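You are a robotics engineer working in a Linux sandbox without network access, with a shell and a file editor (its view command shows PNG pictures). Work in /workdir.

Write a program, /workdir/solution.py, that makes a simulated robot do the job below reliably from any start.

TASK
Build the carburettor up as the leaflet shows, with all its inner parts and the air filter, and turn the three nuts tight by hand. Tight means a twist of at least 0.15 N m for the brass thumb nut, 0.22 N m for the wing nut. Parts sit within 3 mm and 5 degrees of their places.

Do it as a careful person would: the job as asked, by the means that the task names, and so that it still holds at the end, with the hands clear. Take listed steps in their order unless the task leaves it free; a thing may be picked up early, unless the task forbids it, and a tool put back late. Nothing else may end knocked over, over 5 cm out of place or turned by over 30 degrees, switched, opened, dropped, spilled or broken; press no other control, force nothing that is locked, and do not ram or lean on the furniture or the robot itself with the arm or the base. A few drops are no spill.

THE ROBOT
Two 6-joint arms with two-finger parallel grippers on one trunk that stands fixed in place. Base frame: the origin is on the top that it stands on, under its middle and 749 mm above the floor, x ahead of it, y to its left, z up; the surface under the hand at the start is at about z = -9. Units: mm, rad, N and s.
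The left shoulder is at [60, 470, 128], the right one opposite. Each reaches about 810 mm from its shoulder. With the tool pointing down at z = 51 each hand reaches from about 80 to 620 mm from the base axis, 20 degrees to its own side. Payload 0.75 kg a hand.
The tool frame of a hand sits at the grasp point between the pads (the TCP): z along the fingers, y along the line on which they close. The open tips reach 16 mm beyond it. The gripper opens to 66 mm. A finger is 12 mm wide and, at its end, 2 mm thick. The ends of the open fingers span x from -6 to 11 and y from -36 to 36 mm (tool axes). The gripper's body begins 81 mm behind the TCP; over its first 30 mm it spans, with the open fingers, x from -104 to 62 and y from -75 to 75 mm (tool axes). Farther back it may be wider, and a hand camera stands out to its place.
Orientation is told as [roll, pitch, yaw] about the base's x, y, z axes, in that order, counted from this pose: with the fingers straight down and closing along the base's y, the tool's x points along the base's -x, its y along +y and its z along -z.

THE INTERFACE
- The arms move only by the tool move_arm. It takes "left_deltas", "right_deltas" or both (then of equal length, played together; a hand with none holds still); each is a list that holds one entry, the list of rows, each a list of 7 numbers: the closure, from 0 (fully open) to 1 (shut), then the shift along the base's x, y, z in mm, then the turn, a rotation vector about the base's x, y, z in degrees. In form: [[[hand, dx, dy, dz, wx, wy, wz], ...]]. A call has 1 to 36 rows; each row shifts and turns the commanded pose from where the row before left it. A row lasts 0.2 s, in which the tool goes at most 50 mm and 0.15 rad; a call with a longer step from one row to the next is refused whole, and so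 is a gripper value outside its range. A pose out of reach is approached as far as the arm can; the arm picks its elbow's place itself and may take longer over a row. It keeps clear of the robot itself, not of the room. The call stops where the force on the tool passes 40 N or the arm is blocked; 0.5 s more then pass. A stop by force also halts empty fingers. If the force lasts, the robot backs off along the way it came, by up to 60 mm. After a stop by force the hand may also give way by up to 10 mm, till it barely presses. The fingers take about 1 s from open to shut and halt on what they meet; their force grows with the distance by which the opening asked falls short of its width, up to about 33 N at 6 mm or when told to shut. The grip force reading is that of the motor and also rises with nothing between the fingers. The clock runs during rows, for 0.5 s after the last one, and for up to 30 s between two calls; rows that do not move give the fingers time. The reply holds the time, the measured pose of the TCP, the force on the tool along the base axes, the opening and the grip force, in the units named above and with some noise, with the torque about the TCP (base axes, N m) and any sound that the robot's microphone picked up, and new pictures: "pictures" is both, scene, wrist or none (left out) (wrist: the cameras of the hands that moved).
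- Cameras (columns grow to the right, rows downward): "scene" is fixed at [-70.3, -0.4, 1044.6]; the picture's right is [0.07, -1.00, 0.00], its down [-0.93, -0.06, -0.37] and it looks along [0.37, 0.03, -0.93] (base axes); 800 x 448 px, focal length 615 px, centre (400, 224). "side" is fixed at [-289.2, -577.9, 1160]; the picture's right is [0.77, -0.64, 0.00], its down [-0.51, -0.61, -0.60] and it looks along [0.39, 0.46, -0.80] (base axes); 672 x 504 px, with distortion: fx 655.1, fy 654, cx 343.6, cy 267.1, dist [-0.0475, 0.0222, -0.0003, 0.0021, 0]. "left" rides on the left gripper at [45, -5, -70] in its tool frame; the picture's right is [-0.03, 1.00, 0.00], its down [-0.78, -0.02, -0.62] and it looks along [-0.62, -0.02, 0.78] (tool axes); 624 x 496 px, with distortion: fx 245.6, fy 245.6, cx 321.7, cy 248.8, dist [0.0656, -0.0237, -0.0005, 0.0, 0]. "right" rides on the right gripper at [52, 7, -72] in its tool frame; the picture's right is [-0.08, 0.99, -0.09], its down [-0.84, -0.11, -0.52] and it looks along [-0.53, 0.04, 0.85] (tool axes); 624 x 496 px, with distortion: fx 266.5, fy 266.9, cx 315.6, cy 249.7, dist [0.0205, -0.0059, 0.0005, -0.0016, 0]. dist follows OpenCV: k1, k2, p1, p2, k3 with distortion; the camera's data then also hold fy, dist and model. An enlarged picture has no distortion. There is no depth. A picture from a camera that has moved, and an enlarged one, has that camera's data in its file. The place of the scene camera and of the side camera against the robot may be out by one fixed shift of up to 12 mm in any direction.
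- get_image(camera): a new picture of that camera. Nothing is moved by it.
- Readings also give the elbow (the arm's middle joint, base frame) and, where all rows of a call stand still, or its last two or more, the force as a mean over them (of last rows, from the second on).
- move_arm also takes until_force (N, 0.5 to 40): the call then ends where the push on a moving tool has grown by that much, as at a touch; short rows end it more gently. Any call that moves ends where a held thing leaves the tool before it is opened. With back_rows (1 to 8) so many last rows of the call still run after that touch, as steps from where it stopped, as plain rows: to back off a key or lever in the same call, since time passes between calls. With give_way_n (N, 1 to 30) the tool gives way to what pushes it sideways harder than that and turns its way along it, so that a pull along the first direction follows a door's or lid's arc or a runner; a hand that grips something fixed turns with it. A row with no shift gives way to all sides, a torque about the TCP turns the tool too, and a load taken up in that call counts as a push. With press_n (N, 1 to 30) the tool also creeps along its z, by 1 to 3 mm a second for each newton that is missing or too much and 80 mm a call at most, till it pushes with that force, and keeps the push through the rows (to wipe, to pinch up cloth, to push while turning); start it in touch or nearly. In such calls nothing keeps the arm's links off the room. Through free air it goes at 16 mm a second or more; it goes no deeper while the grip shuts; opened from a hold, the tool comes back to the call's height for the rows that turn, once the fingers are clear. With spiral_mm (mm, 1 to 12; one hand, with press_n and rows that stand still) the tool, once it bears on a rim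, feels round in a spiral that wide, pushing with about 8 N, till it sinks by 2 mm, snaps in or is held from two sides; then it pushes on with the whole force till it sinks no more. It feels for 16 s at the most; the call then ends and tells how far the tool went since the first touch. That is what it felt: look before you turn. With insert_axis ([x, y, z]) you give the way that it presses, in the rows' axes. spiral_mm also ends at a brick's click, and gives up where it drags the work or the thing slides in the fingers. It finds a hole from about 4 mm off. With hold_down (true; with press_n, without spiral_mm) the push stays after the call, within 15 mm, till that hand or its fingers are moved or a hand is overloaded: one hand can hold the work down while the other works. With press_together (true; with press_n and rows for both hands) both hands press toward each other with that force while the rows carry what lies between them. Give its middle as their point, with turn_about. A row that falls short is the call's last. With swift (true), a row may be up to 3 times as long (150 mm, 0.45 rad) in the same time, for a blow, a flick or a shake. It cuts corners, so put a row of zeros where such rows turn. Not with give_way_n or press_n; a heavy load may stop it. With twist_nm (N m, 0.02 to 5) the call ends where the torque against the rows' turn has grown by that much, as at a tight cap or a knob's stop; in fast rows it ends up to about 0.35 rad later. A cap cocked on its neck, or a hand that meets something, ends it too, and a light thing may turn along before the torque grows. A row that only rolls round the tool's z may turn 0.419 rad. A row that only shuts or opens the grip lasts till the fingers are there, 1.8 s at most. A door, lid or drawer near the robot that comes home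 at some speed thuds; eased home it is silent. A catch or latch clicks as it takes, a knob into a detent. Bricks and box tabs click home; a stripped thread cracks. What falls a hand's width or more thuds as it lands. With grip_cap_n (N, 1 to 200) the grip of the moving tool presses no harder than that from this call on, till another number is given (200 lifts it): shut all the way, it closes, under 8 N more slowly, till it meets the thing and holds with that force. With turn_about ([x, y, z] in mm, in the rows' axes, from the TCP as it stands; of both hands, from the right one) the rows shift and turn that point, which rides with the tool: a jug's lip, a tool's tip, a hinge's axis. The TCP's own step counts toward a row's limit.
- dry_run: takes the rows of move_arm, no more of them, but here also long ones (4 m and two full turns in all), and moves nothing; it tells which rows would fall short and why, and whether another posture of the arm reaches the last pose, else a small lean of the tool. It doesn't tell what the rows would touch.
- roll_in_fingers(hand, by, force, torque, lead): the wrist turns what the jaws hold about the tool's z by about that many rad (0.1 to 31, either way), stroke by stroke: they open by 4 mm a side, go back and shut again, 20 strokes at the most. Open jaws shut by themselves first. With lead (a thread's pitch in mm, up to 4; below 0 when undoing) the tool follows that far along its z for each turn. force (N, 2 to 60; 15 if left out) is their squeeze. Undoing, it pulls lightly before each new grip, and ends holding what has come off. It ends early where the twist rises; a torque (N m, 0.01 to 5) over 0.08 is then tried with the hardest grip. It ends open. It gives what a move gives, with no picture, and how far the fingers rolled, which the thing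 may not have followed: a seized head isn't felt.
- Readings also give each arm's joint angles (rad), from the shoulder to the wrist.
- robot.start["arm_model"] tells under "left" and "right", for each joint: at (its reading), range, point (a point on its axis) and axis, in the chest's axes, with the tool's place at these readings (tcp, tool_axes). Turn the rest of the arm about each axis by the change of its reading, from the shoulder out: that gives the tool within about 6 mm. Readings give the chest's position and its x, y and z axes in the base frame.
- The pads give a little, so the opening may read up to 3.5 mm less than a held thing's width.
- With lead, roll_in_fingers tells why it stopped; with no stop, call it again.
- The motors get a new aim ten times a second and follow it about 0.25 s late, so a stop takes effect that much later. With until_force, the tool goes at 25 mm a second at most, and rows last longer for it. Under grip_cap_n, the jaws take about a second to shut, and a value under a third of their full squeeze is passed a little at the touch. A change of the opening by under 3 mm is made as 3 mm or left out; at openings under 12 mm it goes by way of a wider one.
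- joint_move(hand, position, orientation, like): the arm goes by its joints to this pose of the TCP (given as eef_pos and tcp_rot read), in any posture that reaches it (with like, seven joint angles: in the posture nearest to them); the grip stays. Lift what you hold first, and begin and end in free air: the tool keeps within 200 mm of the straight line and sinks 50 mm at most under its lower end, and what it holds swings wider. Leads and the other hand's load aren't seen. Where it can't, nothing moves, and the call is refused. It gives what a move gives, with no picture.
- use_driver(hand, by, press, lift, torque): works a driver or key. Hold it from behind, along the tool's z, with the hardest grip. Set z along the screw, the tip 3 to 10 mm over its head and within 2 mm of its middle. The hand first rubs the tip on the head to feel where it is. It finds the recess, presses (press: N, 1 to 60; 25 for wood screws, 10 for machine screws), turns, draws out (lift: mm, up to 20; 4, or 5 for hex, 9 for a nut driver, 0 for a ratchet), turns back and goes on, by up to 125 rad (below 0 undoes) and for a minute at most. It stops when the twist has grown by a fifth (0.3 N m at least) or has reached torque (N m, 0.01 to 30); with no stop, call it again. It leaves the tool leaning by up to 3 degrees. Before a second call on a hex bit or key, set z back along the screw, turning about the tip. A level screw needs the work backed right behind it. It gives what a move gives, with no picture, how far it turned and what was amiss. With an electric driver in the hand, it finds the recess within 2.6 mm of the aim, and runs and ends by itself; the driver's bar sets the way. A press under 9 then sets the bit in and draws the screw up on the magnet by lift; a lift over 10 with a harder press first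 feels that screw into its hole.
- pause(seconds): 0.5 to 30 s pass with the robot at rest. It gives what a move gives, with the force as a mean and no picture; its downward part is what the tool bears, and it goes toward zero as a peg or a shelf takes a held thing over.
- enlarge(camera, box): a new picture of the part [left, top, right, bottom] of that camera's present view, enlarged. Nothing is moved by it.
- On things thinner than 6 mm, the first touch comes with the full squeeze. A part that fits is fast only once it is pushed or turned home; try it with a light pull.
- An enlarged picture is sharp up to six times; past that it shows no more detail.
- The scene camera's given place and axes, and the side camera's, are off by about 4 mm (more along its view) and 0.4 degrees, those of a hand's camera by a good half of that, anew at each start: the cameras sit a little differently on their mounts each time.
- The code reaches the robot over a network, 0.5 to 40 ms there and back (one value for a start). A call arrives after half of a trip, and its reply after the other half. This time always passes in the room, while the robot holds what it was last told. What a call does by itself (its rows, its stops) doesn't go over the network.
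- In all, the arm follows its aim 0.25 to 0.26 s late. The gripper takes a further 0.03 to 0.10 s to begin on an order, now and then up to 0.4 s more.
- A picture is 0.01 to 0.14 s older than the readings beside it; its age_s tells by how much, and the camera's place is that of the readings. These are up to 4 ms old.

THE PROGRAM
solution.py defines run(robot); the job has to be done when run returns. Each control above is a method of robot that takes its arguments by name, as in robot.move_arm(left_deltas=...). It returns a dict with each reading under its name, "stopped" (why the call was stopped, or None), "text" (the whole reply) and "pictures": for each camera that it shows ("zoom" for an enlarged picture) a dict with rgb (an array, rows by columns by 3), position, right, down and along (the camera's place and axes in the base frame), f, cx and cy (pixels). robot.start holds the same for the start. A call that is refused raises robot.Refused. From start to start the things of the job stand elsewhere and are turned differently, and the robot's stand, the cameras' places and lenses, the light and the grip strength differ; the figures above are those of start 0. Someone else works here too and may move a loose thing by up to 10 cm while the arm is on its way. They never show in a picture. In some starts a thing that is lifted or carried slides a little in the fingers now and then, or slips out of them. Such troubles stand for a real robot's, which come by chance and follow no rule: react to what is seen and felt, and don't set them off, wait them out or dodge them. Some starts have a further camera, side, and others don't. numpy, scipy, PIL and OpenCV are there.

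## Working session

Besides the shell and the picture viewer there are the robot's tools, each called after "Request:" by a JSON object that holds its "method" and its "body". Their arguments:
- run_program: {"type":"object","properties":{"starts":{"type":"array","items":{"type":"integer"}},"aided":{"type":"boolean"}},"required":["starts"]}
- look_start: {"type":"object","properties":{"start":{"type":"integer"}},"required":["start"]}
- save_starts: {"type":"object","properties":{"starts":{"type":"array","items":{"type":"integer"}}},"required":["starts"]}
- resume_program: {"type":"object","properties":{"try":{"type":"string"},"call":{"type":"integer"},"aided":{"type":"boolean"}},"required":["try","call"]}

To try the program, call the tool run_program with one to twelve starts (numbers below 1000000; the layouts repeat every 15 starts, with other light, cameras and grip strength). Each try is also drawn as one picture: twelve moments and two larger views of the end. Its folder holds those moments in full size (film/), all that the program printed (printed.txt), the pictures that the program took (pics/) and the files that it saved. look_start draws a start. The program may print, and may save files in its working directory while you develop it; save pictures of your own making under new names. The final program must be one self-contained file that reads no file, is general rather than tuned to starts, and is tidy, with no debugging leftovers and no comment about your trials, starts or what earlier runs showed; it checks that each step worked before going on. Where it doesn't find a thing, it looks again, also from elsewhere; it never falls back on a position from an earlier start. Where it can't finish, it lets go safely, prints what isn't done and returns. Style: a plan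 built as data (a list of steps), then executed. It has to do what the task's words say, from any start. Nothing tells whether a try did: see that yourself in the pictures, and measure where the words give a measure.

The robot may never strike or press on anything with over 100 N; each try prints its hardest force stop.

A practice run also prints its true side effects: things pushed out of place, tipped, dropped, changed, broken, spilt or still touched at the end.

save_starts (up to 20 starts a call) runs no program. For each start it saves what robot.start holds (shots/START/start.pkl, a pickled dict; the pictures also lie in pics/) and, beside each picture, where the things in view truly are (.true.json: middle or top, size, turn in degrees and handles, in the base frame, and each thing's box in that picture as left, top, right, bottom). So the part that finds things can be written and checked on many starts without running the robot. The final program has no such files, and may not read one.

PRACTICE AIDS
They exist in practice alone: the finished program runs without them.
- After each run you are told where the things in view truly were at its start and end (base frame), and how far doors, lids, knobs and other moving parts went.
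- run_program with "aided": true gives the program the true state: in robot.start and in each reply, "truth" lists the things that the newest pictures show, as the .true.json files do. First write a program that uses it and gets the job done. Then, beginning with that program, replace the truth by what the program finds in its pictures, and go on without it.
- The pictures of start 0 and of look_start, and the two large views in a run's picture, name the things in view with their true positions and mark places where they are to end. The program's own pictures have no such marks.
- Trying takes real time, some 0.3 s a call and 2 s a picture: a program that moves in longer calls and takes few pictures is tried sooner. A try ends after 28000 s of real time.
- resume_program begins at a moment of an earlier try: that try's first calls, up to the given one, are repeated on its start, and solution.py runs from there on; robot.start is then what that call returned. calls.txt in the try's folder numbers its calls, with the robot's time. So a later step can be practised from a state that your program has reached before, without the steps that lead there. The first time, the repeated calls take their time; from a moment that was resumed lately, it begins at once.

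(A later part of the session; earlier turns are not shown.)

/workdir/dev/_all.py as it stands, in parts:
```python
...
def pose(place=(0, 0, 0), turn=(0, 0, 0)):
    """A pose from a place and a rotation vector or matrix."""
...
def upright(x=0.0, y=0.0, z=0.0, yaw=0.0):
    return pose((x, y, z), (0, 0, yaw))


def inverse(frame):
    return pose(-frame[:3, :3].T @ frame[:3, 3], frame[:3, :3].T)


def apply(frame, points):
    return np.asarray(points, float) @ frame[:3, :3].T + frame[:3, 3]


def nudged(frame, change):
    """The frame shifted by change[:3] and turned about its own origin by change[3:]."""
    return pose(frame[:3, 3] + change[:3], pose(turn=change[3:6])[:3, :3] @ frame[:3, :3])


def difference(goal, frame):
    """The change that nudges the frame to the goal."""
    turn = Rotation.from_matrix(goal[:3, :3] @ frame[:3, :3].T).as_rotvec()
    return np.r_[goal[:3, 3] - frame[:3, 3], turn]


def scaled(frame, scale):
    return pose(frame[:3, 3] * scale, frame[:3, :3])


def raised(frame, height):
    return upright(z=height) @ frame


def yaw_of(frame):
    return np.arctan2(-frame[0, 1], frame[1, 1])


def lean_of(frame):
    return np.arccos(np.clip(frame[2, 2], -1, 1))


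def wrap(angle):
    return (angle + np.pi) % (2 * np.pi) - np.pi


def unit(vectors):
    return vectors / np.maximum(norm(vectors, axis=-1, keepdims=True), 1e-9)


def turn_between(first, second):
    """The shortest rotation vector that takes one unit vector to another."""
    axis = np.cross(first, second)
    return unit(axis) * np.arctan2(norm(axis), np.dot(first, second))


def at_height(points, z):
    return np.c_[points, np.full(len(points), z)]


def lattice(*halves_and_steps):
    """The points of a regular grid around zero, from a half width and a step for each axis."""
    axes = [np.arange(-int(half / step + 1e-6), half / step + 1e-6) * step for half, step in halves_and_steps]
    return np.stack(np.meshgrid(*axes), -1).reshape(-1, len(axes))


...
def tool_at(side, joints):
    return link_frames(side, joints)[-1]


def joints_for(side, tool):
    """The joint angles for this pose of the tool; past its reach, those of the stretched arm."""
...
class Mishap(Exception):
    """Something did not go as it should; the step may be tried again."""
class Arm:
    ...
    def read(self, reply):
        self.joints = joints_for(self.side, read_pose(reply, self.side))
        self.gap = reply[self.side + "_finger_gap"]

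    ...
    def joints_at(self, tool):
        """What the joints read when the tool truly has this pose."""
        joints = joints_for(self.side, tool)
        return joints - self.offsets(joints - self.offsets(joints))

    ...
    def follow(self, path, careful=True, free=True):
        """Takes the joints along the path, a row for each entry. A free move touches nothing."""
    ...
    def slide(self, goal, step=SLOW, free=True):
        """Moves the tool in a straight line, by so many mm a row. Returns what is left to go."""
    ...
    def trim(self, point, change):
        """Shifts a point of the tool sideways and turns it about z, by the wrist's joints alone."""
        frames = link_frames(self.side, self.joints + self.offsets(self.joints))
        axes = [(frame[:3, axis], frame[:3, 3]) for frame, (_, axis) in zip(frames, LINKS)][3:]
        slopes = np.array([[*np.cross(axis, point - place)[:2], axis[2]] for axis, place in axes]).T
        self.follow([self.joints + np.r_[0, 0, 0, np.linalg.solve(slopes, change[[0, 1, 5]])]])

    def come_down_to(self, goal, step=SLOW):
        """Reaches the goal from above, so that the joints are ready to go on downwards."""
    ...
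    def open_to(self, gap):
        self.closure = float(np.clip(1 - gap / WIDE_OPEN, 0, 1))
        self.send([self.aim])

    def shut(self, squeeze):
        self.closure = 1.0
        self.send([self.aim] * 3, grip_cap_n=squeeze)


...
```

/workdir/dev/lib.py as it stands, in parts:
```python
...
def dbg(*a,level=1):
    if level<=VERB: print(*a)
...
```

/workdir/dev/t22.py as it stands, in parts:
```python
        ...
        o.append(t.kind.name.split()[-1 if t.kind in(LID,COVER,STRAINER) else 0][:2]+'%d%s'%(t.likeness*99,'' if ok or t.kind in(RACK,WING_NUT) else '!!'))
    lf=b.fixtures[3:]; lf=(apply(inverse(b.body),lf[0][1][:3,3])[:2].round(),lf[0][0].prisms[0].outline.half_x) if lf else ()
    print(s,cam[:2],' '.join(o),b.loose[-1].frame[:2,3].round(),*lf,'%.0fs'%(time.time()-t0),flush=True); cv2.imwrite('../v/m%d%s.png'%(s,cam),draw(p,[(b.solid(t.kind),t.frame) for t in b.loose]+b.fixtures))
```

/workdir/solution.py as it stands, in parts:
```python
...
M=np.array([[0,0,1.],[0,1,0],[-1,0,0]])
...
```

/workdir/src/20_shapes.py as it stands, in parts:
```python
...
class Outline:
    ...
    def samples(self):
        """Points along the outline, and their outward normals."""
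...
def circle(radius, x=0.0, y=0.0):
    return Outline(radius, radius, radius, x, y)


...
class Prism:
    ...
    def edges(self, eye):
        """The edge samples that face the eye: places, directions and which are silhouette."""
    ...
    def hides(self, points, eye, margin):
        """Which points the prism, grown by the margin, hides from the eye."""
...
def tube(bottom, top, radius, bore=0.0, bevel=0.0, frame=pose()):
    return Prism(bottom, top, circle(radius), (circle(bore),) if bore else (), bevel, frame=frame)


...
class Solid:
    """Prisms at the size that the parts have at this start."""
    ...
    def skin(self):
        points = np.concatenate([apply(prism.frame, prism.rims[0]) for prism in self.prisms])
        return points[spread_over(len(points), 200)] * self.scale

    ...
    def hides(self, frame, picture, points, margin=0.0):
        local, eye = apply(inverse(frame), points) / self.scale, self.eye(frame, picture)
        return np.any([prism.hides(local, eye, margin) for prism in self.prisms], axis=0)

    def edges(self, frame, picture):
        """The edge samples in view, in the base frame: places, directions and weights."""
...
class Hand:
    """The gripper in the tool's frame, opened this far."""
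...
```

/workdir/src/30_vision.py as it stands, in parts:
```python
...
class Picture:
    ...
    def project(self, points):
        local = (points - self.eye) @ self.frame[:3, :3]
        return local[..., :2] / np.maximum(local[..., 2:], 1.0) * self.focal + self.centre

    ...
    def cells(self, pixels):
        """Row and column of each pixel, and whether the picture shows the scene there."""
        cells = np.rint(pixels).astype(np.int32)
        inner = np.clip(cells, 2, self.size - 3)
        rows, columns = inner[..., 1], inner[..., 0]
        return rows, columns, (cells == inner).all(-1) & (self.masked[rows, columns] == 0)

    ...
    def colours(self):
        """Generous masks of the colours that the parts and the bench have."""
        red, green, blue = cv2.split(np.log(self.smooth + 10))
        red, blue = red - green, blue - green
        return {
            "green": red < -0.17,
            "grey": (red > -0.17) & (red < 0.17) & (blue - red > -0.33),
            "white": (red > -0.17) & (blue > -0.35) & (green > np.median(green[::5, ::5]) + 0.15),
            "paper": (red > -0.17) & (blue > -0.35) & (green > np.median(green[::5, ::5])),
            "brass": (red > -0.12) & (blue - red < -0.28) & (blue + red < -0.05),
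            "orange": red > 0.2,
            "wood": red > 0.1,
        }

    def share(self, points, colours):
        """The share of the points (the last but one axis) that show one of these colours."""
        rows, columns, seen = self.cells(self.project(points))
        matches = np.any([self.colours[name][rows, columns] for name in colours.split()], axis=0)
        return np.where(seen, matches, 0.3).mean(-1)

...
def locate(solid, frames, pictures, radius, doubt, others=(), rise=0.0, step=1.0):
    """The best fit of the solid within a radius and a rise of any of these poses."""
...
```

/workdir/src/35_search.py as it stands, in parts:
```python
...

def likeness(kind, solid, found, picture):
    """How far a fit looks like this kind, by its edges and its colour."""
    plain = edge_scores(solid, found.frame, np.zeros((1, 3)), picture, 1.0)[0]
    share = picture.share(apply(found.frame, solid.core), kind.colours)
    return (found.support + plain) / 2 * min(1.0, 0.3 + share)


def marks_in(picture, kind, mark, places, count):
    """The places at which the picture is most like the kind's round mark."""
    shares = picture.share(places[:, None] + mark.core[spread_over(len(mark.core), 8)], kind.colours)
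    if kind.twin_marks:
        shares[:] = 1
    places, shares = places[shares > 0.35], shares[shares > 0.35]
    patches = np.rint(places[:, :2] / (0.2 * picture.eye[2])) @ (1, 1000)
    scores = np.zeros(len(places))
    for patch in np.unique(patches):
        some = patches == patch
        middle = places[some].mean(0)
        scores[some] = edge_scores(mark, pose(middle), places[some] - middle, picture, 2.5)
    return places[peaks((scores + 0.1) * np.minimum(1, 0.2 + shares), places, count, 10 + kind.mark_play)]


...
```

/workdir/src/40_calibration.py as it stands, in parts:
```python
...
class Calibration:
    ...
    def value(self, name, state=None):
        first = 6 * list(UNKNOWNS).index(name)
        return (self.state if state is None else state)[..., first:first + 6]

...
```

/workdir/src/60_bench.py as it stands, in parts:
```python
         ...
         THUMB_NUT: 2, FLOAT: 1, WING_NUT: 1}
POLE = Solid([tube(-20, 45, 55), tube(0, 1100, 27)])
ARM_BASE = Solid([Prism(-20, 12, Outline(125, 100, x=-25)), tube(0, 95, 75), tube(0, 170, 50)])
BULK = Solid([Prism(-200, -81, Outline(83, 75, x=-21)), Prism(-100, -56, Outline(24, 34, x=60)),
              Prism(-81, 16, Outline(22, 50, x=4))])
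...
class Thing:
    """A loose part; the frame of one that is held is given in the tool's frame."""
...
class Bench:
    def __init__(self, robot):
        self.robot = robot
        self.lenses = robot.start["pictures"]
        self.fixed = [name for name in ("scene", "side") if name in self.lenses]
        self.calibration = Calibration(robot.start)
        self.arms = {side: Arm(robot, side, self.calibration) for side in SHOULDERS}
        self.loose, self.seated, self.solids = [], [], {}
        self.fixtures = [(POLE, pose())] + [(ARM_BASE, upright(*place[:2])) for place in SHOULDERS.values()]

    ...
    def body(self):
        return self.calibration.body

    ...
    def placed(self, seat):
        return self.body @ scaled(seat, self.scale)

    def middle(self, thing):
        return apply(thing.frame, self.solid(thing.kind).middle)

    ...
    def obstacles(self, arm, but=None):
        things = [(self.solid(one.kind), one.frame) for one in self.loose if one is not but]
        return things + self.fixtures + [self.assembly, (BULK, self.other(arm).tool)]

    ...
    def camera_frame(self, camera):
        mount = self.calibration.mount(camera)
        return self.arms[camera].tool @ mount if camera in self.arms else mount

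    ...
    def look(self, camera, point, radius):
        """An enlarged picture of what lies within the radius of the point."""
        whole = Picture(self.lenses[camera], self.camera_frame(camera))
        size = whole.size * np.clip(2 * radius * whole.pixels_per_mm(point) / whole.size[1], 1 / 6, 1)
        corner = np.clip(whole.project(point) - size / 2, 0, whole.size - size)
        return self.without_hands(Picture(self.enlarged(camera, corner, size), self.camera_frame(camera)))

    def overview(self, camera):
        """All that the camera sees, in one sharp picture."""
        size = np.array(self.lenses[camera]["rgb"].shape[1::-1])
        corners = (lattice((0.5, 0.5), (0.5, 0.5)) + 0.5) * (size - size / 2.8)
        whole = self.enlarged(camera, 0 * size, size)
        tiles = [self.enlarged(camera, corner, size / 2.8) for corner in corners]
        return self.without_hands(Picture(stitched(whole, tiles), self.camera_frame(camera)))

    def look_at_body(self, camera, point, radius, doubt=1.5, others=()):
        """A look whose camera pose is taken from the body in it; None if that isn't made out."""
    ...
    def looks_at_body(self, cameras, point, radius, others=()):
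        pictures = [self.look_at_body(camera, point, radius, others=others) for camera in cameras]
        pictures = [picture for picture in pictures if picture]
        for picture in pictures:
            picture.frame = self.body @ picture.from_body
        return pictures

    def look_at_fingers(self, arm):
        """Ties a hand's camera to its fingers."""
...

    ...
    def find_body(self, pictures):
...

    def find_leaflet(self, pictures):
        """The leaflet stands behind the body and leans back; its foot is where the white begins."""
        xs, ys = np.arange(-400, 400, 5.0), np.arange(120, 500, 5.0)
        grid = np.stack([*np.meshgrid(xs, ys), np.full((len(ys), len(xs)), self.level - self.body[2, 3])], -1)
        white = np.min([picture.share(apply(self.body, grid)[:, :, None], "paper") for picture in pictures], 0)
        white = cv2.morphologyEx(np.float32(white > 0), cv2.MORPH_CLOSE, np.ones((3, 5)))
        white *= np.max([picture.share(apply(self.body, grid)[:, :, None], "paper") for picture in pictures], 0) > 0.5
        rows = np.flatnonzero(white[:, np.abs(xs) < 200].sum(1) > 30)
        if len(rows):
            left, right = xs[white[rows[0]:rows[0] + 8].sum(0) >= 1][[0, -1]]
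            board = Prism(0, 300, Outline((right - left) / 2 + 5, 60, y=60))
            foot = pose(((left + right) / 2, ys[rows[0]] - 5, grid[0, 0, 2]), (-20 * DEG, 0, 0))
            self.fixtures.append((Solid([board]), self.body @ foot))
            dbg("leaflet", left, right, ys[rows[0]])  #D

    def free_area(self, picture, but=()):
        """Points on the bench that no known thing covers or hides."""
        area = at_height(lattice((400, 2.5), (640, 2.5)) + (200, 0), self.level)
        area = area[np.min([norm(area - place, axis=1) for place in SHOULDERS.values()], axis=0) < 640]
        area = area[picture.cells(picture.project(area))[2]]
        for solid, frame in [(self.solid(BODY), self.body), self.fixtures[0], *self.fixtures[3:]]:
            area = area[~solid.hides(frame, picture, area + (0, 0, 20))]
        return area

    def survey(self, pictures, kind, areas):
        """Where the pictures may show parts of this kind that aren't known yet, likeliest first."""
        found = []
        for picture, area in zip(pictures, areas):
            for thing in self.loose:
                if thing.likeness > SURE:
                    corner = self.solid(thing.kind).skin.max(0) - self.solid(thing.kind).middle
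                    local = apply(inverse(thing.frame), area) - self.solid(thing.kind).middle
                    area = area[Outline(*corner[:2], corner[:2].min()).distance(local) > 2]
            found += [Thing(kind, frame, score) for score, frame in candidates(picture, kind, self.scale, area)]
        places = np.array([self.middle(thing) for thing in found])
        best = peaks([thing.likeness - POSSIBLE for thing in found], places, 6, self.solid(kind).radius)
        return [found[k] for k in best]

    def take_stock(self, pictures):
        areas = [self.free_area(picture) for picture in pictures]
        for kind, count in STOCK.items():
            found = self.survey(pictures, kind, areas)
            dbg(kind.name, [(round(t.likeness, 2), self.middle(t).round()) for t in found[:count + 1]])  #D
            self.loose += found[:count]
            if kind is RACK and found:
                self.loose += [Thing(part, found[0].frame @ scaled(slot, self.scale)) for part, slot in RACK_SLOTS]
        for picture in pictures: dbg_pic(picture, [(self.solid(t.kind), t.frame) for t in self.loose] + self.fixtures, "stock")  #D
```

```bash
cd /workdir; python - <<'E'
s=open('src/60_bench.py').read()
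a=s.index('    def find_leaflet'); b=s.index('    def survey')
s=s[:a]+'''    def find_leaflet(self, pictures):
        """The leaflet stands behind the body and leans back; its foot is where the paper begins."""
        xs, ys, feet = np.arange(-400, 400, 5.0), np.arange(140, 400, 5.0), []
        ground = raised(self.body, self.level - self.body[2, 3])
        grid = apply(ground, np.stack(np.meshgrid(xs, ys, [0]), -1))
        for picture in pictures:
            paper = np.uint8(picture.share(grid, "paper") > 0.5)
            paper = cv2.morphologyEx(paper, cv2.MORPH_OPEN, np.ones((1, 30)), borderValue=0)
            rows = np.flatnonzero(paper.any(1))
            if len(rows) and rows[0] > 4:
                feet.append((ys[rows[0]] - 5, *xs[paper[rows[0]:rows[0] + 4].any(0)][[0, -1]]))
        if feet:
            foot, left, right = max(feet, key=lambda one: min(one[2] - one[1], 380) - one[0])
            board = Prism(0, 300, Outline((right - left) / 2 + 10, 60, y=60))
            self.leaflet = [(Solid([board]), ground @ pose(((left + right) / 2, foot, 0), (-20 * DEG, 0, 0)))]
        dbg("leaflet", feet)  #D

    def free_area(self, picture):
        """Points on the bench within reach that the picture shows."""
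        area = at_height(lattice((400, 2.5), (640, 2.5)) + (200, 0), self.level)
        area = area[np.min([norm(area - place, axis=1) for place in SHOULDERS.values()], axis=0) < 640]
        area = area[picture.cells(picture.project(area))[2] & (norm(area[:, :2], axis=1) > 55)]
        for solid, frame in [(self.solid(BODY), self.body)] + self.leaflet:
            area = area[~solid.hides(frame, picture, area + (0, 0, 20))]
        return area

'''+s[b:]
s=s.replace("self.loose, self.seated, self.solids = [], [], {}","self.loose, self.seated, self.leaflet, self.solids = [], [], [], {}")
s=s.replace("things + self.fixtures + [self","things + self.fixtures + self.leaflet + [self").replace("tube(0, 1100, 27)","tube(0, 700, 32)").replace('+ self.fixtures, "stock"','+ self.fixtures + self.leaflet, "stock"')
open('src/60_bench.py','w').write(s)
s=open('dev/t22.py').read()
s=s.replace("b.fixtures[3:]","b.leaflet").replace("+b.fixtures","+b.fixtures+b.leaflet")
open('dev/t22.py','w').write(s)
E
cd dev; (python t22.py 0 1 2 3 4 5 > o1 2>&1 &) ; python t22.py 22 6 8 9 11 14 > o2 2>&1; sleep 30; cat o1 o2 | sed 's/pu99 //'; python - <<'E'
import cv2,numpy as np
r=lambda m:cv2.resize(m,(int(m.shape[1]*480/m.shape[0]),480),interpolation=cv2.INTER_AREA)
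a=cv2.imread('/workdir/v/m4scene.png'); b=cv2.imread('/workdir/v/m14scene.png')
cv2.imwrite('/workdir/v/a.png',cv2.resize(np.vstack([a[300:1250,100:1500],b[100:800,600:2000]]),None,fx=.65,fy=.65,interpolation=cv2.INTER_AREA))
E
```

```text
0 sc fi70 li77 ga84 co65 ra60 bo64 bo62 ch69 ch63 st67 th73 th71 fl67 wi51 [179. 327.] [-12. 275.] 232.5 18s
0 si fi70 li80 ga79 co37 ra60 bo62 bo60 ch70 ch64 st68 th78 th75 fl72 wi52 [170. 318.] [-15. 270.] 235.0 16s
1 sc fi74 li71 ga85 ra60 bo62 bo60 ch70 ch66 st72 th62 th62 fl61 wi53 [407. 503.] 16s
1 si fi35 li69 ga80 co66 ra51 bo45 bo42 ch53 ch49 st48 th58 th54 fl50 wi40 [554. 234.] [ 65. 355.] 105.0 16s
2 sc fi76 li78 ga85 co61 ra38 bo68 bo66 ch69 ch65 st73 th75 th70 fl65 wi33 [  -2. -172.] [-42. 245.] 222.5 17s
2 si fi64 li78 ga82 co70 ra27 bo61 bo55 ch58 ch50 st64 th79 th77 fl63 wi43 [538. 286.] [ -2. 245.] 182.5 16s
3 sc fi79 co54 ra56 bo60 bo60 ch66 ch54 st66 th39!! th28 fl32 wi43 [262. 280.] [ 10. 290.] 205.0 18s
3 si fi78 li75 ga80 co61 ra43 bo59 bo57 ch58 ch35!! st61 th79 th78 fl60 wi43 [267. 273.] [-10. 295.] 170.0 18s
4 sc fi72 li74 ga88 co68 ra71 bo61 bo60 ch47 ch45!! st73 th61 th59 fl62 wi32 [597. 245.] [ 78. 265.] 127.5 17s
4 si fi74 li79 ga87 co65 ra58 bo61 bo59 ch34 ch30!! st67 th77 th76 fl72 wi28 [-199.  344.] [  8. 265.] 197.5 16s
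5 sc fi75 li74 ga85 co67 ra62 bo69 bo65 ch70 ch67 st71 th62 th61 fl62 wi46 [334. 426.] [-117.  215.] 207.5 17s
22 sc fi73 li77 ga88 co68 ra69 bo59 bo57 ch70 ch62 st70 th66 th62 fl65 wi46 [381. 478.] [ 65. 280.] 215.0 17s
22 si fi75 li71 ga79 ra58 bo55 bo54 ch61 ch57 st60 th68 th64 fl60 wi48 [376. 479.] [ 60. 280.] 220.0 16s
6 sc fi72 li79 ga85 co68 ra73 bo65 bo64 ch66 ch66 st66 th65 th59 fl65 wi50 [198. 397.] [  5. 245.] 140.0 16s
6 si fi75 li77 ga84 co61 ra54 bo69 bo66 ch65 ch64 st61 th73 th72 fl63 wi41 [191. 403.] [-22. 240.] 147.5 16s
8 sc fi69 li76 ga78 co70 ra60 bo60 bo59 ch71 ch68 st74 th66 th63 fl70 wi55 [194. 491.] [-97. 295.] 212.5 16s
8 side no body
9 sc fi75 li82 ga87 co71 ra66 bo69 bo66!! ch70 ch67 st72!! th71 th67 fl56 wi55 [402. 453.] [-95. 230.] 155.0 17s
9 si fi71 li68 co33 ra61 bo56 bo52 ch65 ch51 st63 th44!! th28!! fl62 wi46 [555. 217.] [-58. 235.] 147.5 18s
11 sc fi74 li76 ga86 co69 ra62 bo68 bo67 ch70 ch66 st71 th71 th70 fl62 wi58 [166. 378.] [-113.  255.] 167.5 17s
11 si fi74 li73 ga82 co64 ra39 bo61 bo59 ch57 ch56 st54 th74 th70 fl62 wi39 [160. 379.] 17s
14 sc fi71 li78 ga88 co69 ra55 bo53 bo52 ch70 ch65 st67 th77 th64 fl64 wi32 [-183.  574.] [112. 260.] 207.5 16s
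14 side no body
```

View /workdir/v/a.png

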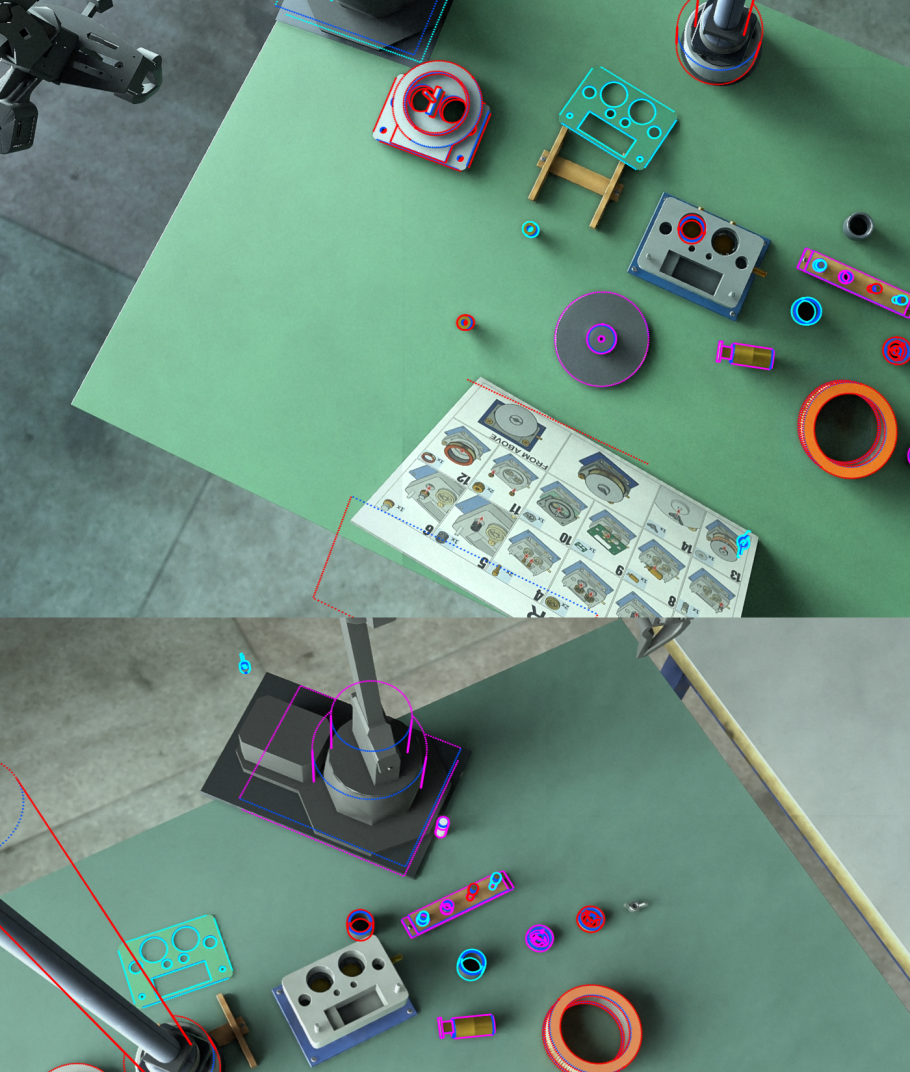

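```bash
cd /workdir; python - <<'E'
s=open('src/30_vision.py').read()
s=s.replace('''"paper": (red > -0.17) & (blue > -0.35) & (green > np.median(green[::5, ::5])),''','''"paper": (red > -0.17) & (green > np.median(green[::5, ::5]) - 0.6),''')
open('src/30_vision.py','w').write(s)
s=open('src/35_search.py').read()
s=s.replace('''def likeness(kind, solid, found, picture):
    """How far a fit looks like this kind, by its edges and its colour."""''','''def on_bench(picture, middles, radius):
    """How much of a ring around each point shows the bench's green."""
    return picture.share(middles[..., None, :] + at_height(circle(0.25).samples()[1], 0) * radius, "green")


def likeness(kind, solid, found, picture):
    """How far a fit looks like this kind, by its edges, its colour and its surroundings."""''')
s=s.replace('''    return (found.support + plain) / 2 * min(1.0, 0.3 + share)''','''    around = on_bench(picture, apply(found.frame, solid.middle), solid.radius + 6)
    return (found.support + plain) / 2 * min(1.0, 0.4 + share) * min(1.0, 0.7 + around)''')
s=s.replace('''    patches = np.rint(''','''    if not kind.twin_marks:
        shares *= np.minimum(1, 0.25 + on_bench(picture, places + mark.middle, mark.radius + 12))
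    patches = np.rint(''')
open('src/35_search.py','w').write(s)
s=open('src/60_bench.py').read()
s=s.replace("np.ones((1, 30))","np.ones((1, 41))").replace("[(self.solid(BODY), self.body)] + self.leaflet","[(Solid([Prism(-60, 0, DECK)], self.scale), self.body)] + self.leaflet")
s=s.replace("Prism(-20, 12, Outline(125, 100, x=-25)), tube(0, 95, 75), tube(0, 170, 50)","Prism(-20, 12, Outline(150, 102, x=-48)), tube(0, 85, 72), tube(0, 170, 50)")
open('src/60_bench.py','w').write(s)
E
cat > src/70_planning.py <<'E'
# ---------------------------------------------------------------------------------------------
# Planning: how to hold a part, where to look from and which way to go
# ---------------------------------------------------------------------------------------------

NEVER = np.inf
TILTS = np.array([0, -10, 10, -20, 20, -28, 28, -36, 36]) * DEG


def strain(side, tool):
    """The cost of a posture: it grows towards the ends of the joints and of the reach."""
    joints = joints_for(side, tool)
    margin = np.minimum(joints - JOINT_RANGE[0], JOINT_RANGE[1] - joints).min()
    span = norm(apply(tool, (0, 0, -199.8)) - SHOULDERS[side])
    if margin < 0.06 or span > 596:
        return NEVER
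    return max(0, 0.25 - margin) * 12 + max(0, span - 555) / 15 + 0.05 * joints[5] ** 2 + 0.3 * joints[3] ** 2


def clearance(bench, obstacles, tools, gap, load=None):
    """The least distance, over these poses, of the hand and its load from obstacles and bench."""
    near = Hand(gap).finger_skin
    if load:
        near = np.r_[near, apply(load.frame, bench.solid(load.kind).skin)]
    points = np.r_[near, Hand.CAMERA, Hand.BODY]
    margins = np.tile(np.where(np.arange(len(points)) < len(near), 0.0, 8.0), len(tools))
    points = np.concatenate([apply(tool, points) for tool in tools])
    distances = [solid.distance(frame, points) for solid, frame in obstacles]
    return (np.min(distances + [points[:, 2] - bench.level + 8], axis=0) - margins).min()


def crowding(distance, enough):
    return NEVER if distance < 0 else 3 * max(0, 1 - distance / enough) ** 2


def cheapest(options, further_cost):
    """The best of the (cost, option) pairs, once the costly further cost is added."""
    best = (NEVER, None)
    for cost, option in sorted(options, key=itemgetter(0)):
        if cost >= best[0]:
            break
        best = min(best, (cost + further_cost(option), option), key=itemgetter(0))
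    return best


def holds(kind, scale):
    """The ways to hold a part: cost, grip and the tool's pose in the part's frame."""
    tip = pose((0 if kind.twist else -3.4, 0, -16))
    for grip in kind.grips:
        centred = grip.x == grip.y == 0 and kind.turns % 2 == 0
        for flip in (0,) if centred else (0, np.pi):
            for tilt in TILTS:
                pinch = scaled(upright(grip.x, grip.y, grip.z, grip.yaw + flip), scale)
                yield (grip.cost + 2 * abs(tilt), grip,
                       raised(pinch, 5 * abs(np.sin(tilt))) @ pose(turn=(0, tilt, 0)) @ FINGERS_DOWN @ tip)


def all_ways(frame, turns):
    return [frame @ upright(yaw=2 * np.pi * k / turns) for k in range(turns)]


def hover_height(bench, kind, grip):
    """How far above its grip the open hand is clear of a part."""
    return bench.solid(kind).skin[:, 2].max() - grip.z * bench.scale + 22


def plan_pick(bench, arm, thing, grip, hold):
    """Cost and pose of the tool for taking the thing with this hold."""
    gap, above = grip.width * bench.scale + 2 * grip.room, hover_height(bench, thing.kind, grip)
    obstacles = bench.obstacles(arm, but=thing)[:-1]
    tools = [frame @ hold for frame in all_ways(thing.frame, thing.kind.turns)]
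    return cheapest(
        [(max(strain(arm.side, tool), strain(arm.side, raised(tool, above + 30))), tool) for tool in tools],
        lambda tool: crowding(clearance(bench, obstacles, [tool, raised(tool, above)], gap) + 2, 14))


def release_height(bench, obstacles, tool, gap):
    """How far above this pose the fingers have to let go, and their clearance there."""
    for height in np.arange(0, 24, 2.0):
        distance = clearance(bench, obstacles, [raised(tool, height)], gap)
        if distance > 1.5:
            return height, distance
    return NEVER, 0.0


def plan_place(bench, arm, kind, grip, hold, step):
    """Cost and pose of the part, among those that look the same, for seating it with this hold."""
    gap, above = grip.width * bench.scale + RELEASE, step.depth * bench.scale + 30
    obstacles = bench.obstacles(arm)[:-1]
    if kind.twist and lean_of(hold @ FINGERS_DOWN) > 8 * DEG:
        return NEVER, None

    def further_cost(frame):
        height, distance = release_height(bench, obstacles, frame @ hold, gap)
        return height / 2 + crowding(distance, 6)

    return cheapest([(max(strain(arm.side, frame @ hold), strain(arm.side, raised(frame @ hold, above))), frame)
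                     for frame in all_ways(bench.placed(step.seat), kind.turns)], further_cost)


def plan_grasp(bench, thing, onward_cost):
    """The best arm, grip and pose of the tool; onward_cost(arm, grip, hold) rates what follows."""
    best = (NEVER, None)
    for cost, grip, hold in sorted(holds(thing.kind, bench.scale), key=itemgetter(0)):
        for arm in bench.arms.values():
            picking, tool = plan_pick(bench, arm, thing, grip, hold) if cost < best[0] else (NEVER, None)
            if cost + picking < best[0]:
                best = min(best, (cost + picking + onward_cost(arm, grip, hold), (arm, grip, tool)), key=itemgetter(0))
    dbg("  plan", thing.kind.name, best[0], *((best[1][0].side, joints_for(best[1][0].side, best[1][2]), "tilt", lean_of(best[1][2] @ FINGERS_DOWN) / DEG) if best[1] else ()))  #D
    return best[1]


def viewpoint(point, heading, back, up, tilt):
    """The tool's pose with its camera so far behind and above the point, facing along heading."""
    return upright(*point, heading) @ pose((-back, 0, up), (0, -tilt, 0)) @ FINGERS_DOWN @ pose((-50, 0, 70))


def heading_to(side, point):
    return np.arctan2(*(point - SHOULDERS[side])[1::-1])


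def joint_path(side, corners):
    """Rows of joint angles along the straight pieces between these postures."""
    path = []
    for first, last in zip(corners, corners[1:]):
        tools = [tool_at(side, joints) for joints in np.linspace(first, last, 5)]
        changes = np.array([difference(b, a) for a, b in zip(tools, tools[1:])])
        rows = max(norm(changes[:, :3], axis=1).sum() / FAST, norm(changes[:, 3:], axis=1).sum() / 0.13)
        path += list(np.linspace(first, last, int(rows) + 2)[1:])
    return path


def lifted(side, joints, height, inward):
    """The posture with the tool at least so high and drawn towards the shoulder, or None."""
    tool = tool_at(side, joints)
    outward = unit((tool[:3, 3] - SHOULDERS[side]) * (1, 1, 0))
    for shift in np.r_[0, 20, -20, 40, -40, 70, -70, 100, -100] + inward:
        moved_tool = pose(-shift * outward) @ raised(tool, max(0.0, height - tool[2, 3]))
        if strain(side, moved_tool) < NEVER:
            return joints_for(side, moved_tool)
    return None


def plan_route(bench, arm, goal):
    """The clearance and the joint path of a way up, across and down to the goal."""
    first, last = arm.joints + arm.offsets(arm.joints), joints_for(arm.side, goal)
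    obstacles = bench.obstacles(arm)

    def room(postures):
        return clearance(bench, obstacles, [tool_at(arm.side, one) for one in postures], arm.gap, arm.load)

    at_ends = min(room([first]), room([last]), 12) - 3
    far = norm(goal[:2, 3] - arm.tool[:2, 3]) > 40
    best = (-NEVER, None)
    for inward in 0, 100, 200, -100:
        for height in 0, 100, 130, 160, 200, 250, 300:
            over = [lifted(arm.side, one, bench.level + max(height, 100 * far), inward) for one in (first, last)]
            up = [lifted(arm.side, one, bench.level + max(height, 100 * far), 0) for one in (first, last)]
            if any(one is None for one in over + up):
                continue
            across = [up[0], *over, up[1]] if inward else over
            spare = room(joint_path(arm.side, across) + across[:1]) - (22 if far else at_ends)
            path = joint_path(arm.side, [first, *across, last])
            if spare > best[0]:
                best = max(best, (min(spare, room(path) - at_ends), path), key=itemgetter(0))
            if best[0] >= 0:
                return best
    return best


def travel(bench, arm, goal):
    spare, path = plan_route(bench, arm, goal)
    dbg("  travel", arm.side, goal[:3, 3], "spare", spare, "rows", len(path or ()), level=2 if spare >= 0 else 1)  #D
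    if spare < -14:
        raise Mishap(f"the {arm.side} arm has no free way")
    offsets = np.linspace(arm.offsets(arm.joints), path[-1] - arm.joints_at(goal), len(path))
    arm.follow(path - offsets, careful=False)


E
cat > src/80_job.py <<'E'
# ---------------------------------------------------------------------------------------------
# The job
# ---------------------------------------------------------------------------------------------

RELEASE = 8.0
PARKED = {"left": upright(300, 660, 290, 0.6) @ FINGERS_DOWN, "right": upright(300, -640, 290, -0.6) @ FINGERS_DOWN}


@dataclass
class Step:
    """A part, its seat on the body and the level at which it begins to enter, at scale 1."""
    kind: Kind
    seat: np.ndarray
    entry: float

    @property
    def depth(self):
        return self.entry - self.seat[2, 3]


def correction(kind, goal, frame):
    """The least change that makes a part at frame look as it would at goal."""
    lean = turn_between(frame[:3, 2], goal[:3, 2])
    spin = yaw_of(inverse(nudged(frame, np.r_[0, 0, 0, lean])) @ goal)
    spin = 0 if kind.turns == ROUND else wrap(spin * kind.turns) / kind.turns
    return np.r_[goal[:3, 3] - frame[:3, 3], lean + spin * goal[:3, 2]]


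class Job:
    def __init__(self, robot):
        self.robot, self.bench = robot, Bench(robot)

    # Getting ready

    def park(self, arm):
        if norm(difference(PARKED[arm.side], arm.tool)) > 40:
            travel(self.bench, arm, PARKED[arm.side])

    def get_ready(self):
        bench = self.bench
        for arm in bench.arms.values():
            arm.follow(joint_path(arm.side, [arm.joints, lifted(arm.side, arm.joints, 290, 0),
                                             joints_for(arm.side, PARKED[arm.side])]), careful=False)
        pictures = {camera: bench.overview(camera) for camera in bench.fixed}
        if not bench.find_body(pictures.values()):
            raise Mishap("the carburettor's body is not in sight")
        for camera in bench.fixed:
            bench.look_at_body(camera, bench.body[:3, 3], 100, doubt=12)
        bench.find_leaflet(pictures.values())
        for arm in bench.arms.values():
            self.calibrate(arm)
            self.park(arm)
        dbg("calibrated", bench.body[:3, 3], yaw_of(bench.body) / DEG, "scale", 100 * bench.scale, "level", bench.level, len(bench.calibration.sightings), *[bench.calibration.value(s + " joints") / DEG for s in SHOULDERS])  #D
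        for camera, picture in pictures.items():
            picture.frame = bench.camera_frame(camera)
        bench.find_leaflet(pictures.values())
        bench.take_stock(list(pictures.values()))

    def calibrate(self, arm):
        """Looks at the body from several sides, and at the fingers against it."""
        bench, fingers = self.bench, 0
        arm.open_to(WIDE_OPEN)
        for k, (turn, back, up, tilt) in enumerate(CALIBRATION_VIEWS):
            point = bench.body[:3, 3]
            heading = heading_to(arm.side, point)
            tools = [upright(*point, heading) @ pose(turn=(0, -lean, 0)) @ viewpoint((0, 0, 0), turn, back, up, tilt)
                     for lean in np.arange(0, 0.9, 0.1)]
            tools = [tool for tool in tools if strain(arm.side, tool) < 3
                     and clearance(bench, bench.obstacles(arm), [tool], WIDE_OPEN) > 25]
            if not tools:
                continue
            travel(bench, arm, tools[0])
            bench.look_at_body(arm.side, point, 110 if k < 2 else 85, doubt=(18, 12, 8, 5, 5)[k])
            if fingers < 2:
                fingers += bench.look_at_fingers(arm)

    # Taking a part

    def inspect(self, arm, thing, radius):
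        """Measures a loose thing with a hand's camera, and tells whether it is there."""
        bench, solid = self.bench, self.bench.solid(thing.kind)
        picture = bench.look(arm.side, bench.middle(thing), solid.radius + radius + 8)
        others = [(bench.solid(one.kind), one.frame) for one in bench.loose if one.kind is RACK]
        turns = [0] if thing.kind.turns == ROUND else np.arange(-2, 3) * min(0.4, 0.3 * radius / solid.radius)
        found = locate(solid, [thing.frame @ upright(yaw=turn) for turn in turns], [picture], radius,
                       [radius, radius, 1.5, 0.02, 0.02, 0.3], others, step=max(1.0, radius / 10))
        dbg_pic(picture, [(solid, found.frame)], f"inspect {thing.kind.name} {found.support:.2f} {difference(found.frame, thing.frame) * [1, 1, 1, 57, 57, 57]}")  #D
        if found.support > 0.4:
            thing.frame = found.frame
        return found.support > 0.4

    def pick(self, thing, onward_cost):
        bench, kind = self.bench, thing.kind
        plan = plan_grasp(bench, thing, onward_cost)
        if not plan:
            raise Mishap(f"no hand can take the {kind.name}")
        arm, grip, tool = plan
        width, above = grip.width * bench.scale, hover_height(bench, kind, grip)
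        self.make_way(arm, [tool, raised(tool, 100)])
        arm.closure = max(0.0, 1 - (width + 30) / WIDE_OPEN)
        travel(bench, arm, raised(tool, above + 25))
        for radius, height in (12, above - 8), (3, 0):
            before = thing.frame
            if not self.inspect(arm, thing, radius):
                raise Mishap(f"the {kind.name} is not where it was")
            tool = nudged(before, correction(kind, thing.frame, before)) @ inverse(before) @ tool
            if height:
                arm.come_down_to(raised(tool, height))
        arm.open_to(width + 2 * grip.room)
        arm.trim(tool[:3, 3], difference(tool, arm.tool))
        left = arm.slide(tool)
        if norm(left[:2]) > 0.6:
            arm.trim(tool[:3, 3], left)
        held = Thing(kind, inverse(arm.tool) @ thing.frame, grip=grip)
        dbg("  at grip", arm.side, "left", left[:3], "then", apply(inverse(arm.tool), tool[:3, 3]))  #D
        arm.shut(kind.squeeze)
        dbg("  shut", arm.gap, "of", width)  #D
        bench.loose.remove(thing)
        arm.load = held
        arm.rise(25)
        if not width - 4.5 < arm.gap < width + 2.5:
            raise Mishap(f"the fingers missed the {kind.name}")
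        return arm

    # Seating a part

    def make_way(self, arm, tools):
        other = self.bench.other(arm)
        if clearance(self.bench, [(BULK, other.tool)], [raised(tool, 30) for tool in tools], WIDE_OPEN) < 30:
            self.park(other)

    def post_watcher(self, arm, point, tools):
        """Has the other hand look at the point from the side, clear of these poses of the tool."""
        bench, watcher = self.bench, self.bench.other(arm)
        obstacles = bench.obstacles(watcher) + [(BULK, tool) for tool in tools]
        heading = heading_to(watcher.side, point)
        options = [(abs(turn) + back / 100 + up / 100 - tilt, viewpoint(point, heading + turn, back, up, tilt))
                   for turn in (0, 0.3, -0.3, 0.6, -0.6) for back in (250, 280, 310, 350)
                   for up in (120, 160) for tilt in (0.1, 0.35, 0.6)]
        ahead = apply(inverse(bench.camera_frame(watcher.side)), point)
        if norm(ahead[:2]) < 0.3 * ahead[2] and ahead[2] < 380:
            options.append((0, watcher.tool))
        cost, tool = cheapest([(cost + strain(watcher.side, tool), tool) for cost, tool in options],
                              lambda tool: crowding(clearance(bench, obstacles, [tool], WIDE_OPEN) - 20, 20))
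        dbg("  watcher", cost, tool[:3, 3] if cost < NEVER else "", level=2)  #D
        if cost == NEVER:
            self.park(watcher)
            return [arm.side] + bench.fixed
        if norm(difference(tool, watcher.tool)) > 1:
            watcher.closure = 0.0
            travel(bench, watcher, tool)
        return [arm.side, watcher.side]

    def measure_load(self, arm, cameras, radius):
        """Where the held part is, from pictures that show it together with the body."""
        bench, load = self.bench, arm.load
        solid, frame = bench.solid(load.kind), arm.tool @ load.frame
        pictures = bench.looks_at_body(cameras, frame[:3, 3], solid.radius + 25, [(solid, frame)])
        if not pictures:
            raise Mishap("the body is hidden")
        frame = arm.tool @ load.frame
        found = locate(solid, [frame], pictures, radius, [radius] * 3 + [0.06, 0.06, 0.1], [bench.assembly],
                       rise=radius, step=0.7)
        for picture in pictures: dbg_pic(picture, [(solid, found.frame), bench.assembly], f"load {found.support:.2f} {difference(found.frame, frame) * [1, 1, 1, 57, 57, 57]}", level=2)  #D
        if found.support < 0.35:
            raise Mishap(f"the {load.kind.name} is not in the fingers as it was")
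        load.frame, load.likeness = inverse(arm.tool) @ found.frame, found.support
        return found.frame

    def line_up(self, arm, cameras, goal):
        """Brings the held part to the goal, just above its seat."""
        kind, size = arm.load.kind, self.bench.solid(arm.load.kind).radius
        for attempt in range(8):
            frame = self.measure_load(arm, cameras, 2 if attempt else 5)
            change = correction(kind, goal, frame)
            dbg("  line up", change * [1, 1, 1, 57, 57, 57], "support", arm.load.likeness)  #D
            if norm(change[:2]) > 2.5 or abs(change[2]) > 4 or norm(change[3:5]) > (1 + attempt / 5) * DEG:
                arm.come_down_to(nudged(frame, change) @ inverse(arm.load.frame))
            elif norm(change[:2]) + abs(change[5]) * size / kind.turns ** 2 > 0.25 + attempt / 30:
                arm.trim(frame[:3, 3], change)
            else:
                break

    def insert(self, arm, step):
        bench, load = self.bench, arm.load
        kind, width = load.kind, load.grip.width * bench.scale
        seat = plan_place(bench, arm, kind, load.grip, inverse(load.frame), step)[1]
        tool, depth = seat @ inverse(load.frame), step.depth * bench.scale
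        on_body = inverse(bench.body) @ seat
        cameras = self.post_watcher(arm, raised(seat, depth)[:3, 3], [tool, raised(tool, depth + 40)])
        travel(bench, arm, raised(tool, depth + 35))
        arm.come_down_to(raised(tool, depth + 14))
        self.line_up(arm, cameras, raised(bench.body @ on_body, depth + 4))
        tool = bench.body @ on_body @ inverse(load.frame)
        tool = raised(arm.tool, tool[2, 3] - arm.tool[2, 3])
        short = release_height(bench, [bench.assembly], tool, width + RELEASE)[0]
        for height in sorted({max(short, depth - 4), short}, reverse=True):
            left = arm.slide(raised(tool, height), CREEP, free=False)
            dbg("  down to", height, "left", left * [1, 1, 1, 57, 57, 57])  #D
        frame = self.measure_load(arm, cameras, 5)  #D
        dbg("  before release", correction(kind, bench.placed(step.seat), frame) * [1, 1, 1, 57, 57, 57], load.likeness)  #D
        arm.load = None
        arm.open_to(width + RELEASE)
        arm.rise(hover_height(bench, kind, load.grip))
        arm.open_to(WIDE_OPEN)
        self.check_seat(cameras, step)
        bench.seated.append((kind, step.seat))

    def check_seat(self, cameras, step):
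        bench, solid = self.bench, self.bench.solid(step.kind)
        pictures = bench.looks_at_body(cameras, raised(bench.placed(step.seat), step.depth)[:3, 3], solid.radius + 25)
        seat = bench.placed(step.seat)
        found = locate(solid, [raised(seat, k) for k in np.arange(-4, step.depth + 2, 2)], pictures, 1, [1, 1, 5, 0.03, 0.03, 0.1], [bench.assembly])
        for picture in pictures: dbg_pic(picture, [(solid, found.frame)], f"seat {found.support:.2f} {correction(step.kind, found.frame, seat) * [1, 1, 1, 57, 57, 57]}")  #D

    def carry_out(self, step):
        bench, kind = self.bench, step.kind
        thing = max((one for one in bench.loose if one.kind is kind), key=lambda one: one.likeness)
        arm = self.pick(thing, lambda arm, grip, hold: plan_place(bench, arm, kind, grip, hold, step)[0])
        self.insert(arm, step)


CALIBRATION_VIEWS = [(0, 130, 200, 0.3), (0, 45, 190, 0), (1.3, 45, 180, 0), (-1.3, 45, 180, 0), (0.7, 130, 150, 0.45)]
E
cat > src/90_plan.py <<'E'
PLAN = [
    Step(CHOKE, upright(23, -25, -26), entry=0),
    Step(CHOKE, upright(-23, -25, -26), entry=0),
    Step(BOOSTER, upright(23, -25, -1), entry=4),
    Step(BOOSTER, upright(-23, -25, -1), entry=4),
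    Step(EMULSION, upright(12, 1, -25.6), entry=0),
    Step(EMULSION, upright(-12, 1, -25.6), entry=0),
    Step(SPRING, upright(53, -9, -26), entry=0),
    Step(PLUNGER, upright(53, -9, -10), entry=0),
    Step(STRAINER, upright(-53, -9, -26), entry=0),
    Step(FLOAT, upright(0, 29, -26), entry=0),
    Step(GASKET, upright(0, 0, 0), entry=25.7),
    Step(COVER, upright(0, 0, 1.6), entry=25.7),
    Step(THUMB_NUT, upright(57, 34, 14.6), entry=25.7),
    Step(THUMB_NUT, upright(-57, 34, 14.6), entry=25.7),
    Step(FILTER, upright(0, -25, 19.6), entry=25.6),
    Step(LID, upright(0, -25, 53.6), entry=77.6),
    Step(WING_NUT, upright(0, -25, 70.6), entry=77.6),
]


def run(robot):
    job = Job(robot)
    dbg_resume(job)  #D
    job.get_ready()
    for step in PLAN:
        if dbg_step(job, step): continue  #D
        job.carry_out(step)
E
cat > dev/debug.py <<'E'


import time as _time
np.set_printoptions(precision=2, suppress=True, linewidth=220)
_S = dict(n=0, t=0.0, calls=0, log=None)
def dbg(*a, level=1):
    text = " ".join(f"{x:.2f}" if isinstance(x, (float, np.floating)) else str(x) for x in a)
    text = text.replace("np.float64", "").replace("array", "")
    lead = len(text) - len(text.lstrip())
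    text = text[:lead] + " ".join(text.split())
    if _S["log"] is None: _S["log"] = open("log.txt", "w")
    _S["log"].write(f"{level}|{_S['calls']}|{text}\n"); _S["log"].flush()
def dbg_reply(arm, r):
    _S["t"] = r["time_s"]
    known = ("time_s", "left_", "right_", "chest", "left joints", "right joints")
    extra = [l for l in r["text"].splitlines() if l.strip() and not l.startswith(known)]
    dbg("    reply", arm.side[0], "F", r[arm.side + "_force"], "T", r[arm.side + "_ft_torque"], "gap", arm.gap, r[arm.side + "_grasp_force"], level=3)
    if r["stopped"] or extra: dbg("    TEXT", r["stopped"], extra, level=1 if r["stopped"] or len(extra) > 1 else 3)
def dbg_pic(p, items, txt="", level=1):
    m = p.rgb[:, :, ::-1].copy()
    m[::2, ::2][p.masked[::2, ::2] > 0] = (90, 0, 90)
    for i, (s, f) in enumerate(items):
        P, _, w = s.edges(f, p)
        for u, ww in zip(p.project(P), w):
            if abs(u).max() < 5000: cv2.circle(m, tuple((u * 16).round().astype(int).tolist()), 12, [(0, 0, 255), (255, 255, 0), (255, 0, 255)][i % 3], -1, cv2.LINE_AA, 4)
    _S["n"] += 1
    t = f"{_S['n']} " + " ".join(txt.split())
    cv2.putText(m, t, (4, 16), 0, .55, (0, 0, 0), 3); cv2.putText(m, t, (4, 16), 0, .55, (0, 255, 255), 1)
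    cv2.imwrite("d%03d.jpg" % _S["n"], m, [cv2.IMWRITE_JPEG_QUALITY, 85])
    dbg("  pic", t, level=level)
def dbg_resume(job):
    job.bench.seated = [(s.kind, s.seat) for s in PLAN[:FIRST]]
    for side, aim in AIMS.items(): job.bench.arms[side].aim = pose(aim[:3], aim[3:])
def dbg_step(job, step):
    k = [s is step for s in PLAN].index(True)
    if k == LAST + 1 or FIRST <= k <= LAST:
        dbg(f"STEP {k} {step.kind.name} t={_S['t']:.0f} cpu={_time.process_time():.0f}")
        dbg("AIMS", {s: np.round(difference(a.aim, pose()), 5).tolist() for s, a in job.bench.arms.items()}, level=3)
    return not FIRST <= k <= LAST
class _Counted:
    def __init__(s, robot): s.robot, s.start, s.Refused = robot, robot.start, robot.Refused
    def __getattr__(s, name):
        def call(**k):
            _S["calls"] += 1
            return getattr(s.robot, name)(**k)
        return call
_run = run
def run(robot):
    import traceback
    robot = _Counted(robot)
    if "left" not in robot.start.get("pictures", {}) or "scene" not in robot.start["pictures"]:
        robot.start = dict(robot.start, pictures={})
        for c in ("scene", "side", "left", "right"):
            try:
                r = robot.get_image(camera=c); robot.start = dict(r, pictures={**robot.start["pictures"], c: r["pictures"][c]})
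            except Exception as e: pass
    try: _run(robot)
    except Exception: dbg("CRASH", traceback.format_exc()[-900:]); print(traceback.format_exc()[-600:])
    dbg(f"END t={_S['t']:.0f} cpu={_time.process_time():.0f}")
E
cat > build.py <<'E'
#!/usr/bin/env python
"""build.py [first last [run-to-resume]] | final"""
import glob,sys,re
src=''.join(open(f).read() for f in sorted(glob.glob('/workdir/src/[1-9]*.py')))
a=sys.argv[1:]
if a[:1]==['final']:
    src=''.join(l for l in src.splitlines(True) if not l.rstrip().endswith('#D'))
else:
    first,last=(int(a[0]),int(a[1])) if a else (0,16); aims='{}'
    if len(a)>2:
        L=open(f'/workdir/runs/{a[2]}/log.txt').read().splitlines()
        k=[i for i,l in enumerate(L) if f'|STEP {first} ' in l][0]; aims=L[k+1].split('AIMS')[1]
        n=len(open(f'/workdir/runs/{a[2]}/calls.txt').read().splitlines()); total=int(L[-1].split('|')[1])
        print('resume at call',int(L[k].split('|')[1])+n-total)
    src+=f'\nFIRST, LAST, AIMS = {first}, {last}, {aims}\n'+open('/workdir/dev/debug.py').read()
compile(src,'solution.py','exec'); open('/workdir/solution.py','w').write(src); print(len(src.splitlines()),'lines')
E
cat > lg <<'E'
#!/bin/bash
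# lg run [level] [from-step] [to-step]
awk -F'|' -v L=${2:-1} -v A=${3:--1} -v B=${4:-99} 'BEGIN{s=-1} $3~/^STEP/{split($3,w," "); s=w[2]} $1<=L && s>=A && s<=B {sub(/^[^|]*\|/,""); print}' /workdir/runs/$1/log.txt | cut -c1-${W:-260}
E
cat > sh.py <<'E'
import sys,cv2,numpy as np
# sh.py run scale cols n1 n2 ...   (n may be run:n)
run,sc,cols=sys.argv[1],float(sys.argv[2]),int(sys.argv[3]); ims=[]
for a in sys.argv[4:]:
    r=run
    if ':' in a: r,a=a.split(':')
    for n in (range(int(a.split('-')[0]),int(a.split('-')[1])+1) if '-' in a else [int(a)]):
        m=cv2.imread(f'/workdir/runs/{r}/d{n:03d}.jpg')
        if m is not None: k=sc*624/m.shape[1]; ims.append(cv2.resize(m,None,fx=k,fy=k,interpolation=cv2.INTER_AREA))
h=max(m.shape[0] for m in ims); w=max(m.shape[1] for m in ims); M=np.zeros((-(-len(ims)//cols)*h,cols*w,3),np.uint8)
for i,m in enumerate(ims): M[i//cols*h:i//cols*h+m.shape[0],i%cols*w:i%cols*w+m.shape[1]]=m
cv2.imwrite('/workdir/v/a.png',M)
E
chmod +x lg build.py; ./build.py 0 2
```

```text
1688 lines
```

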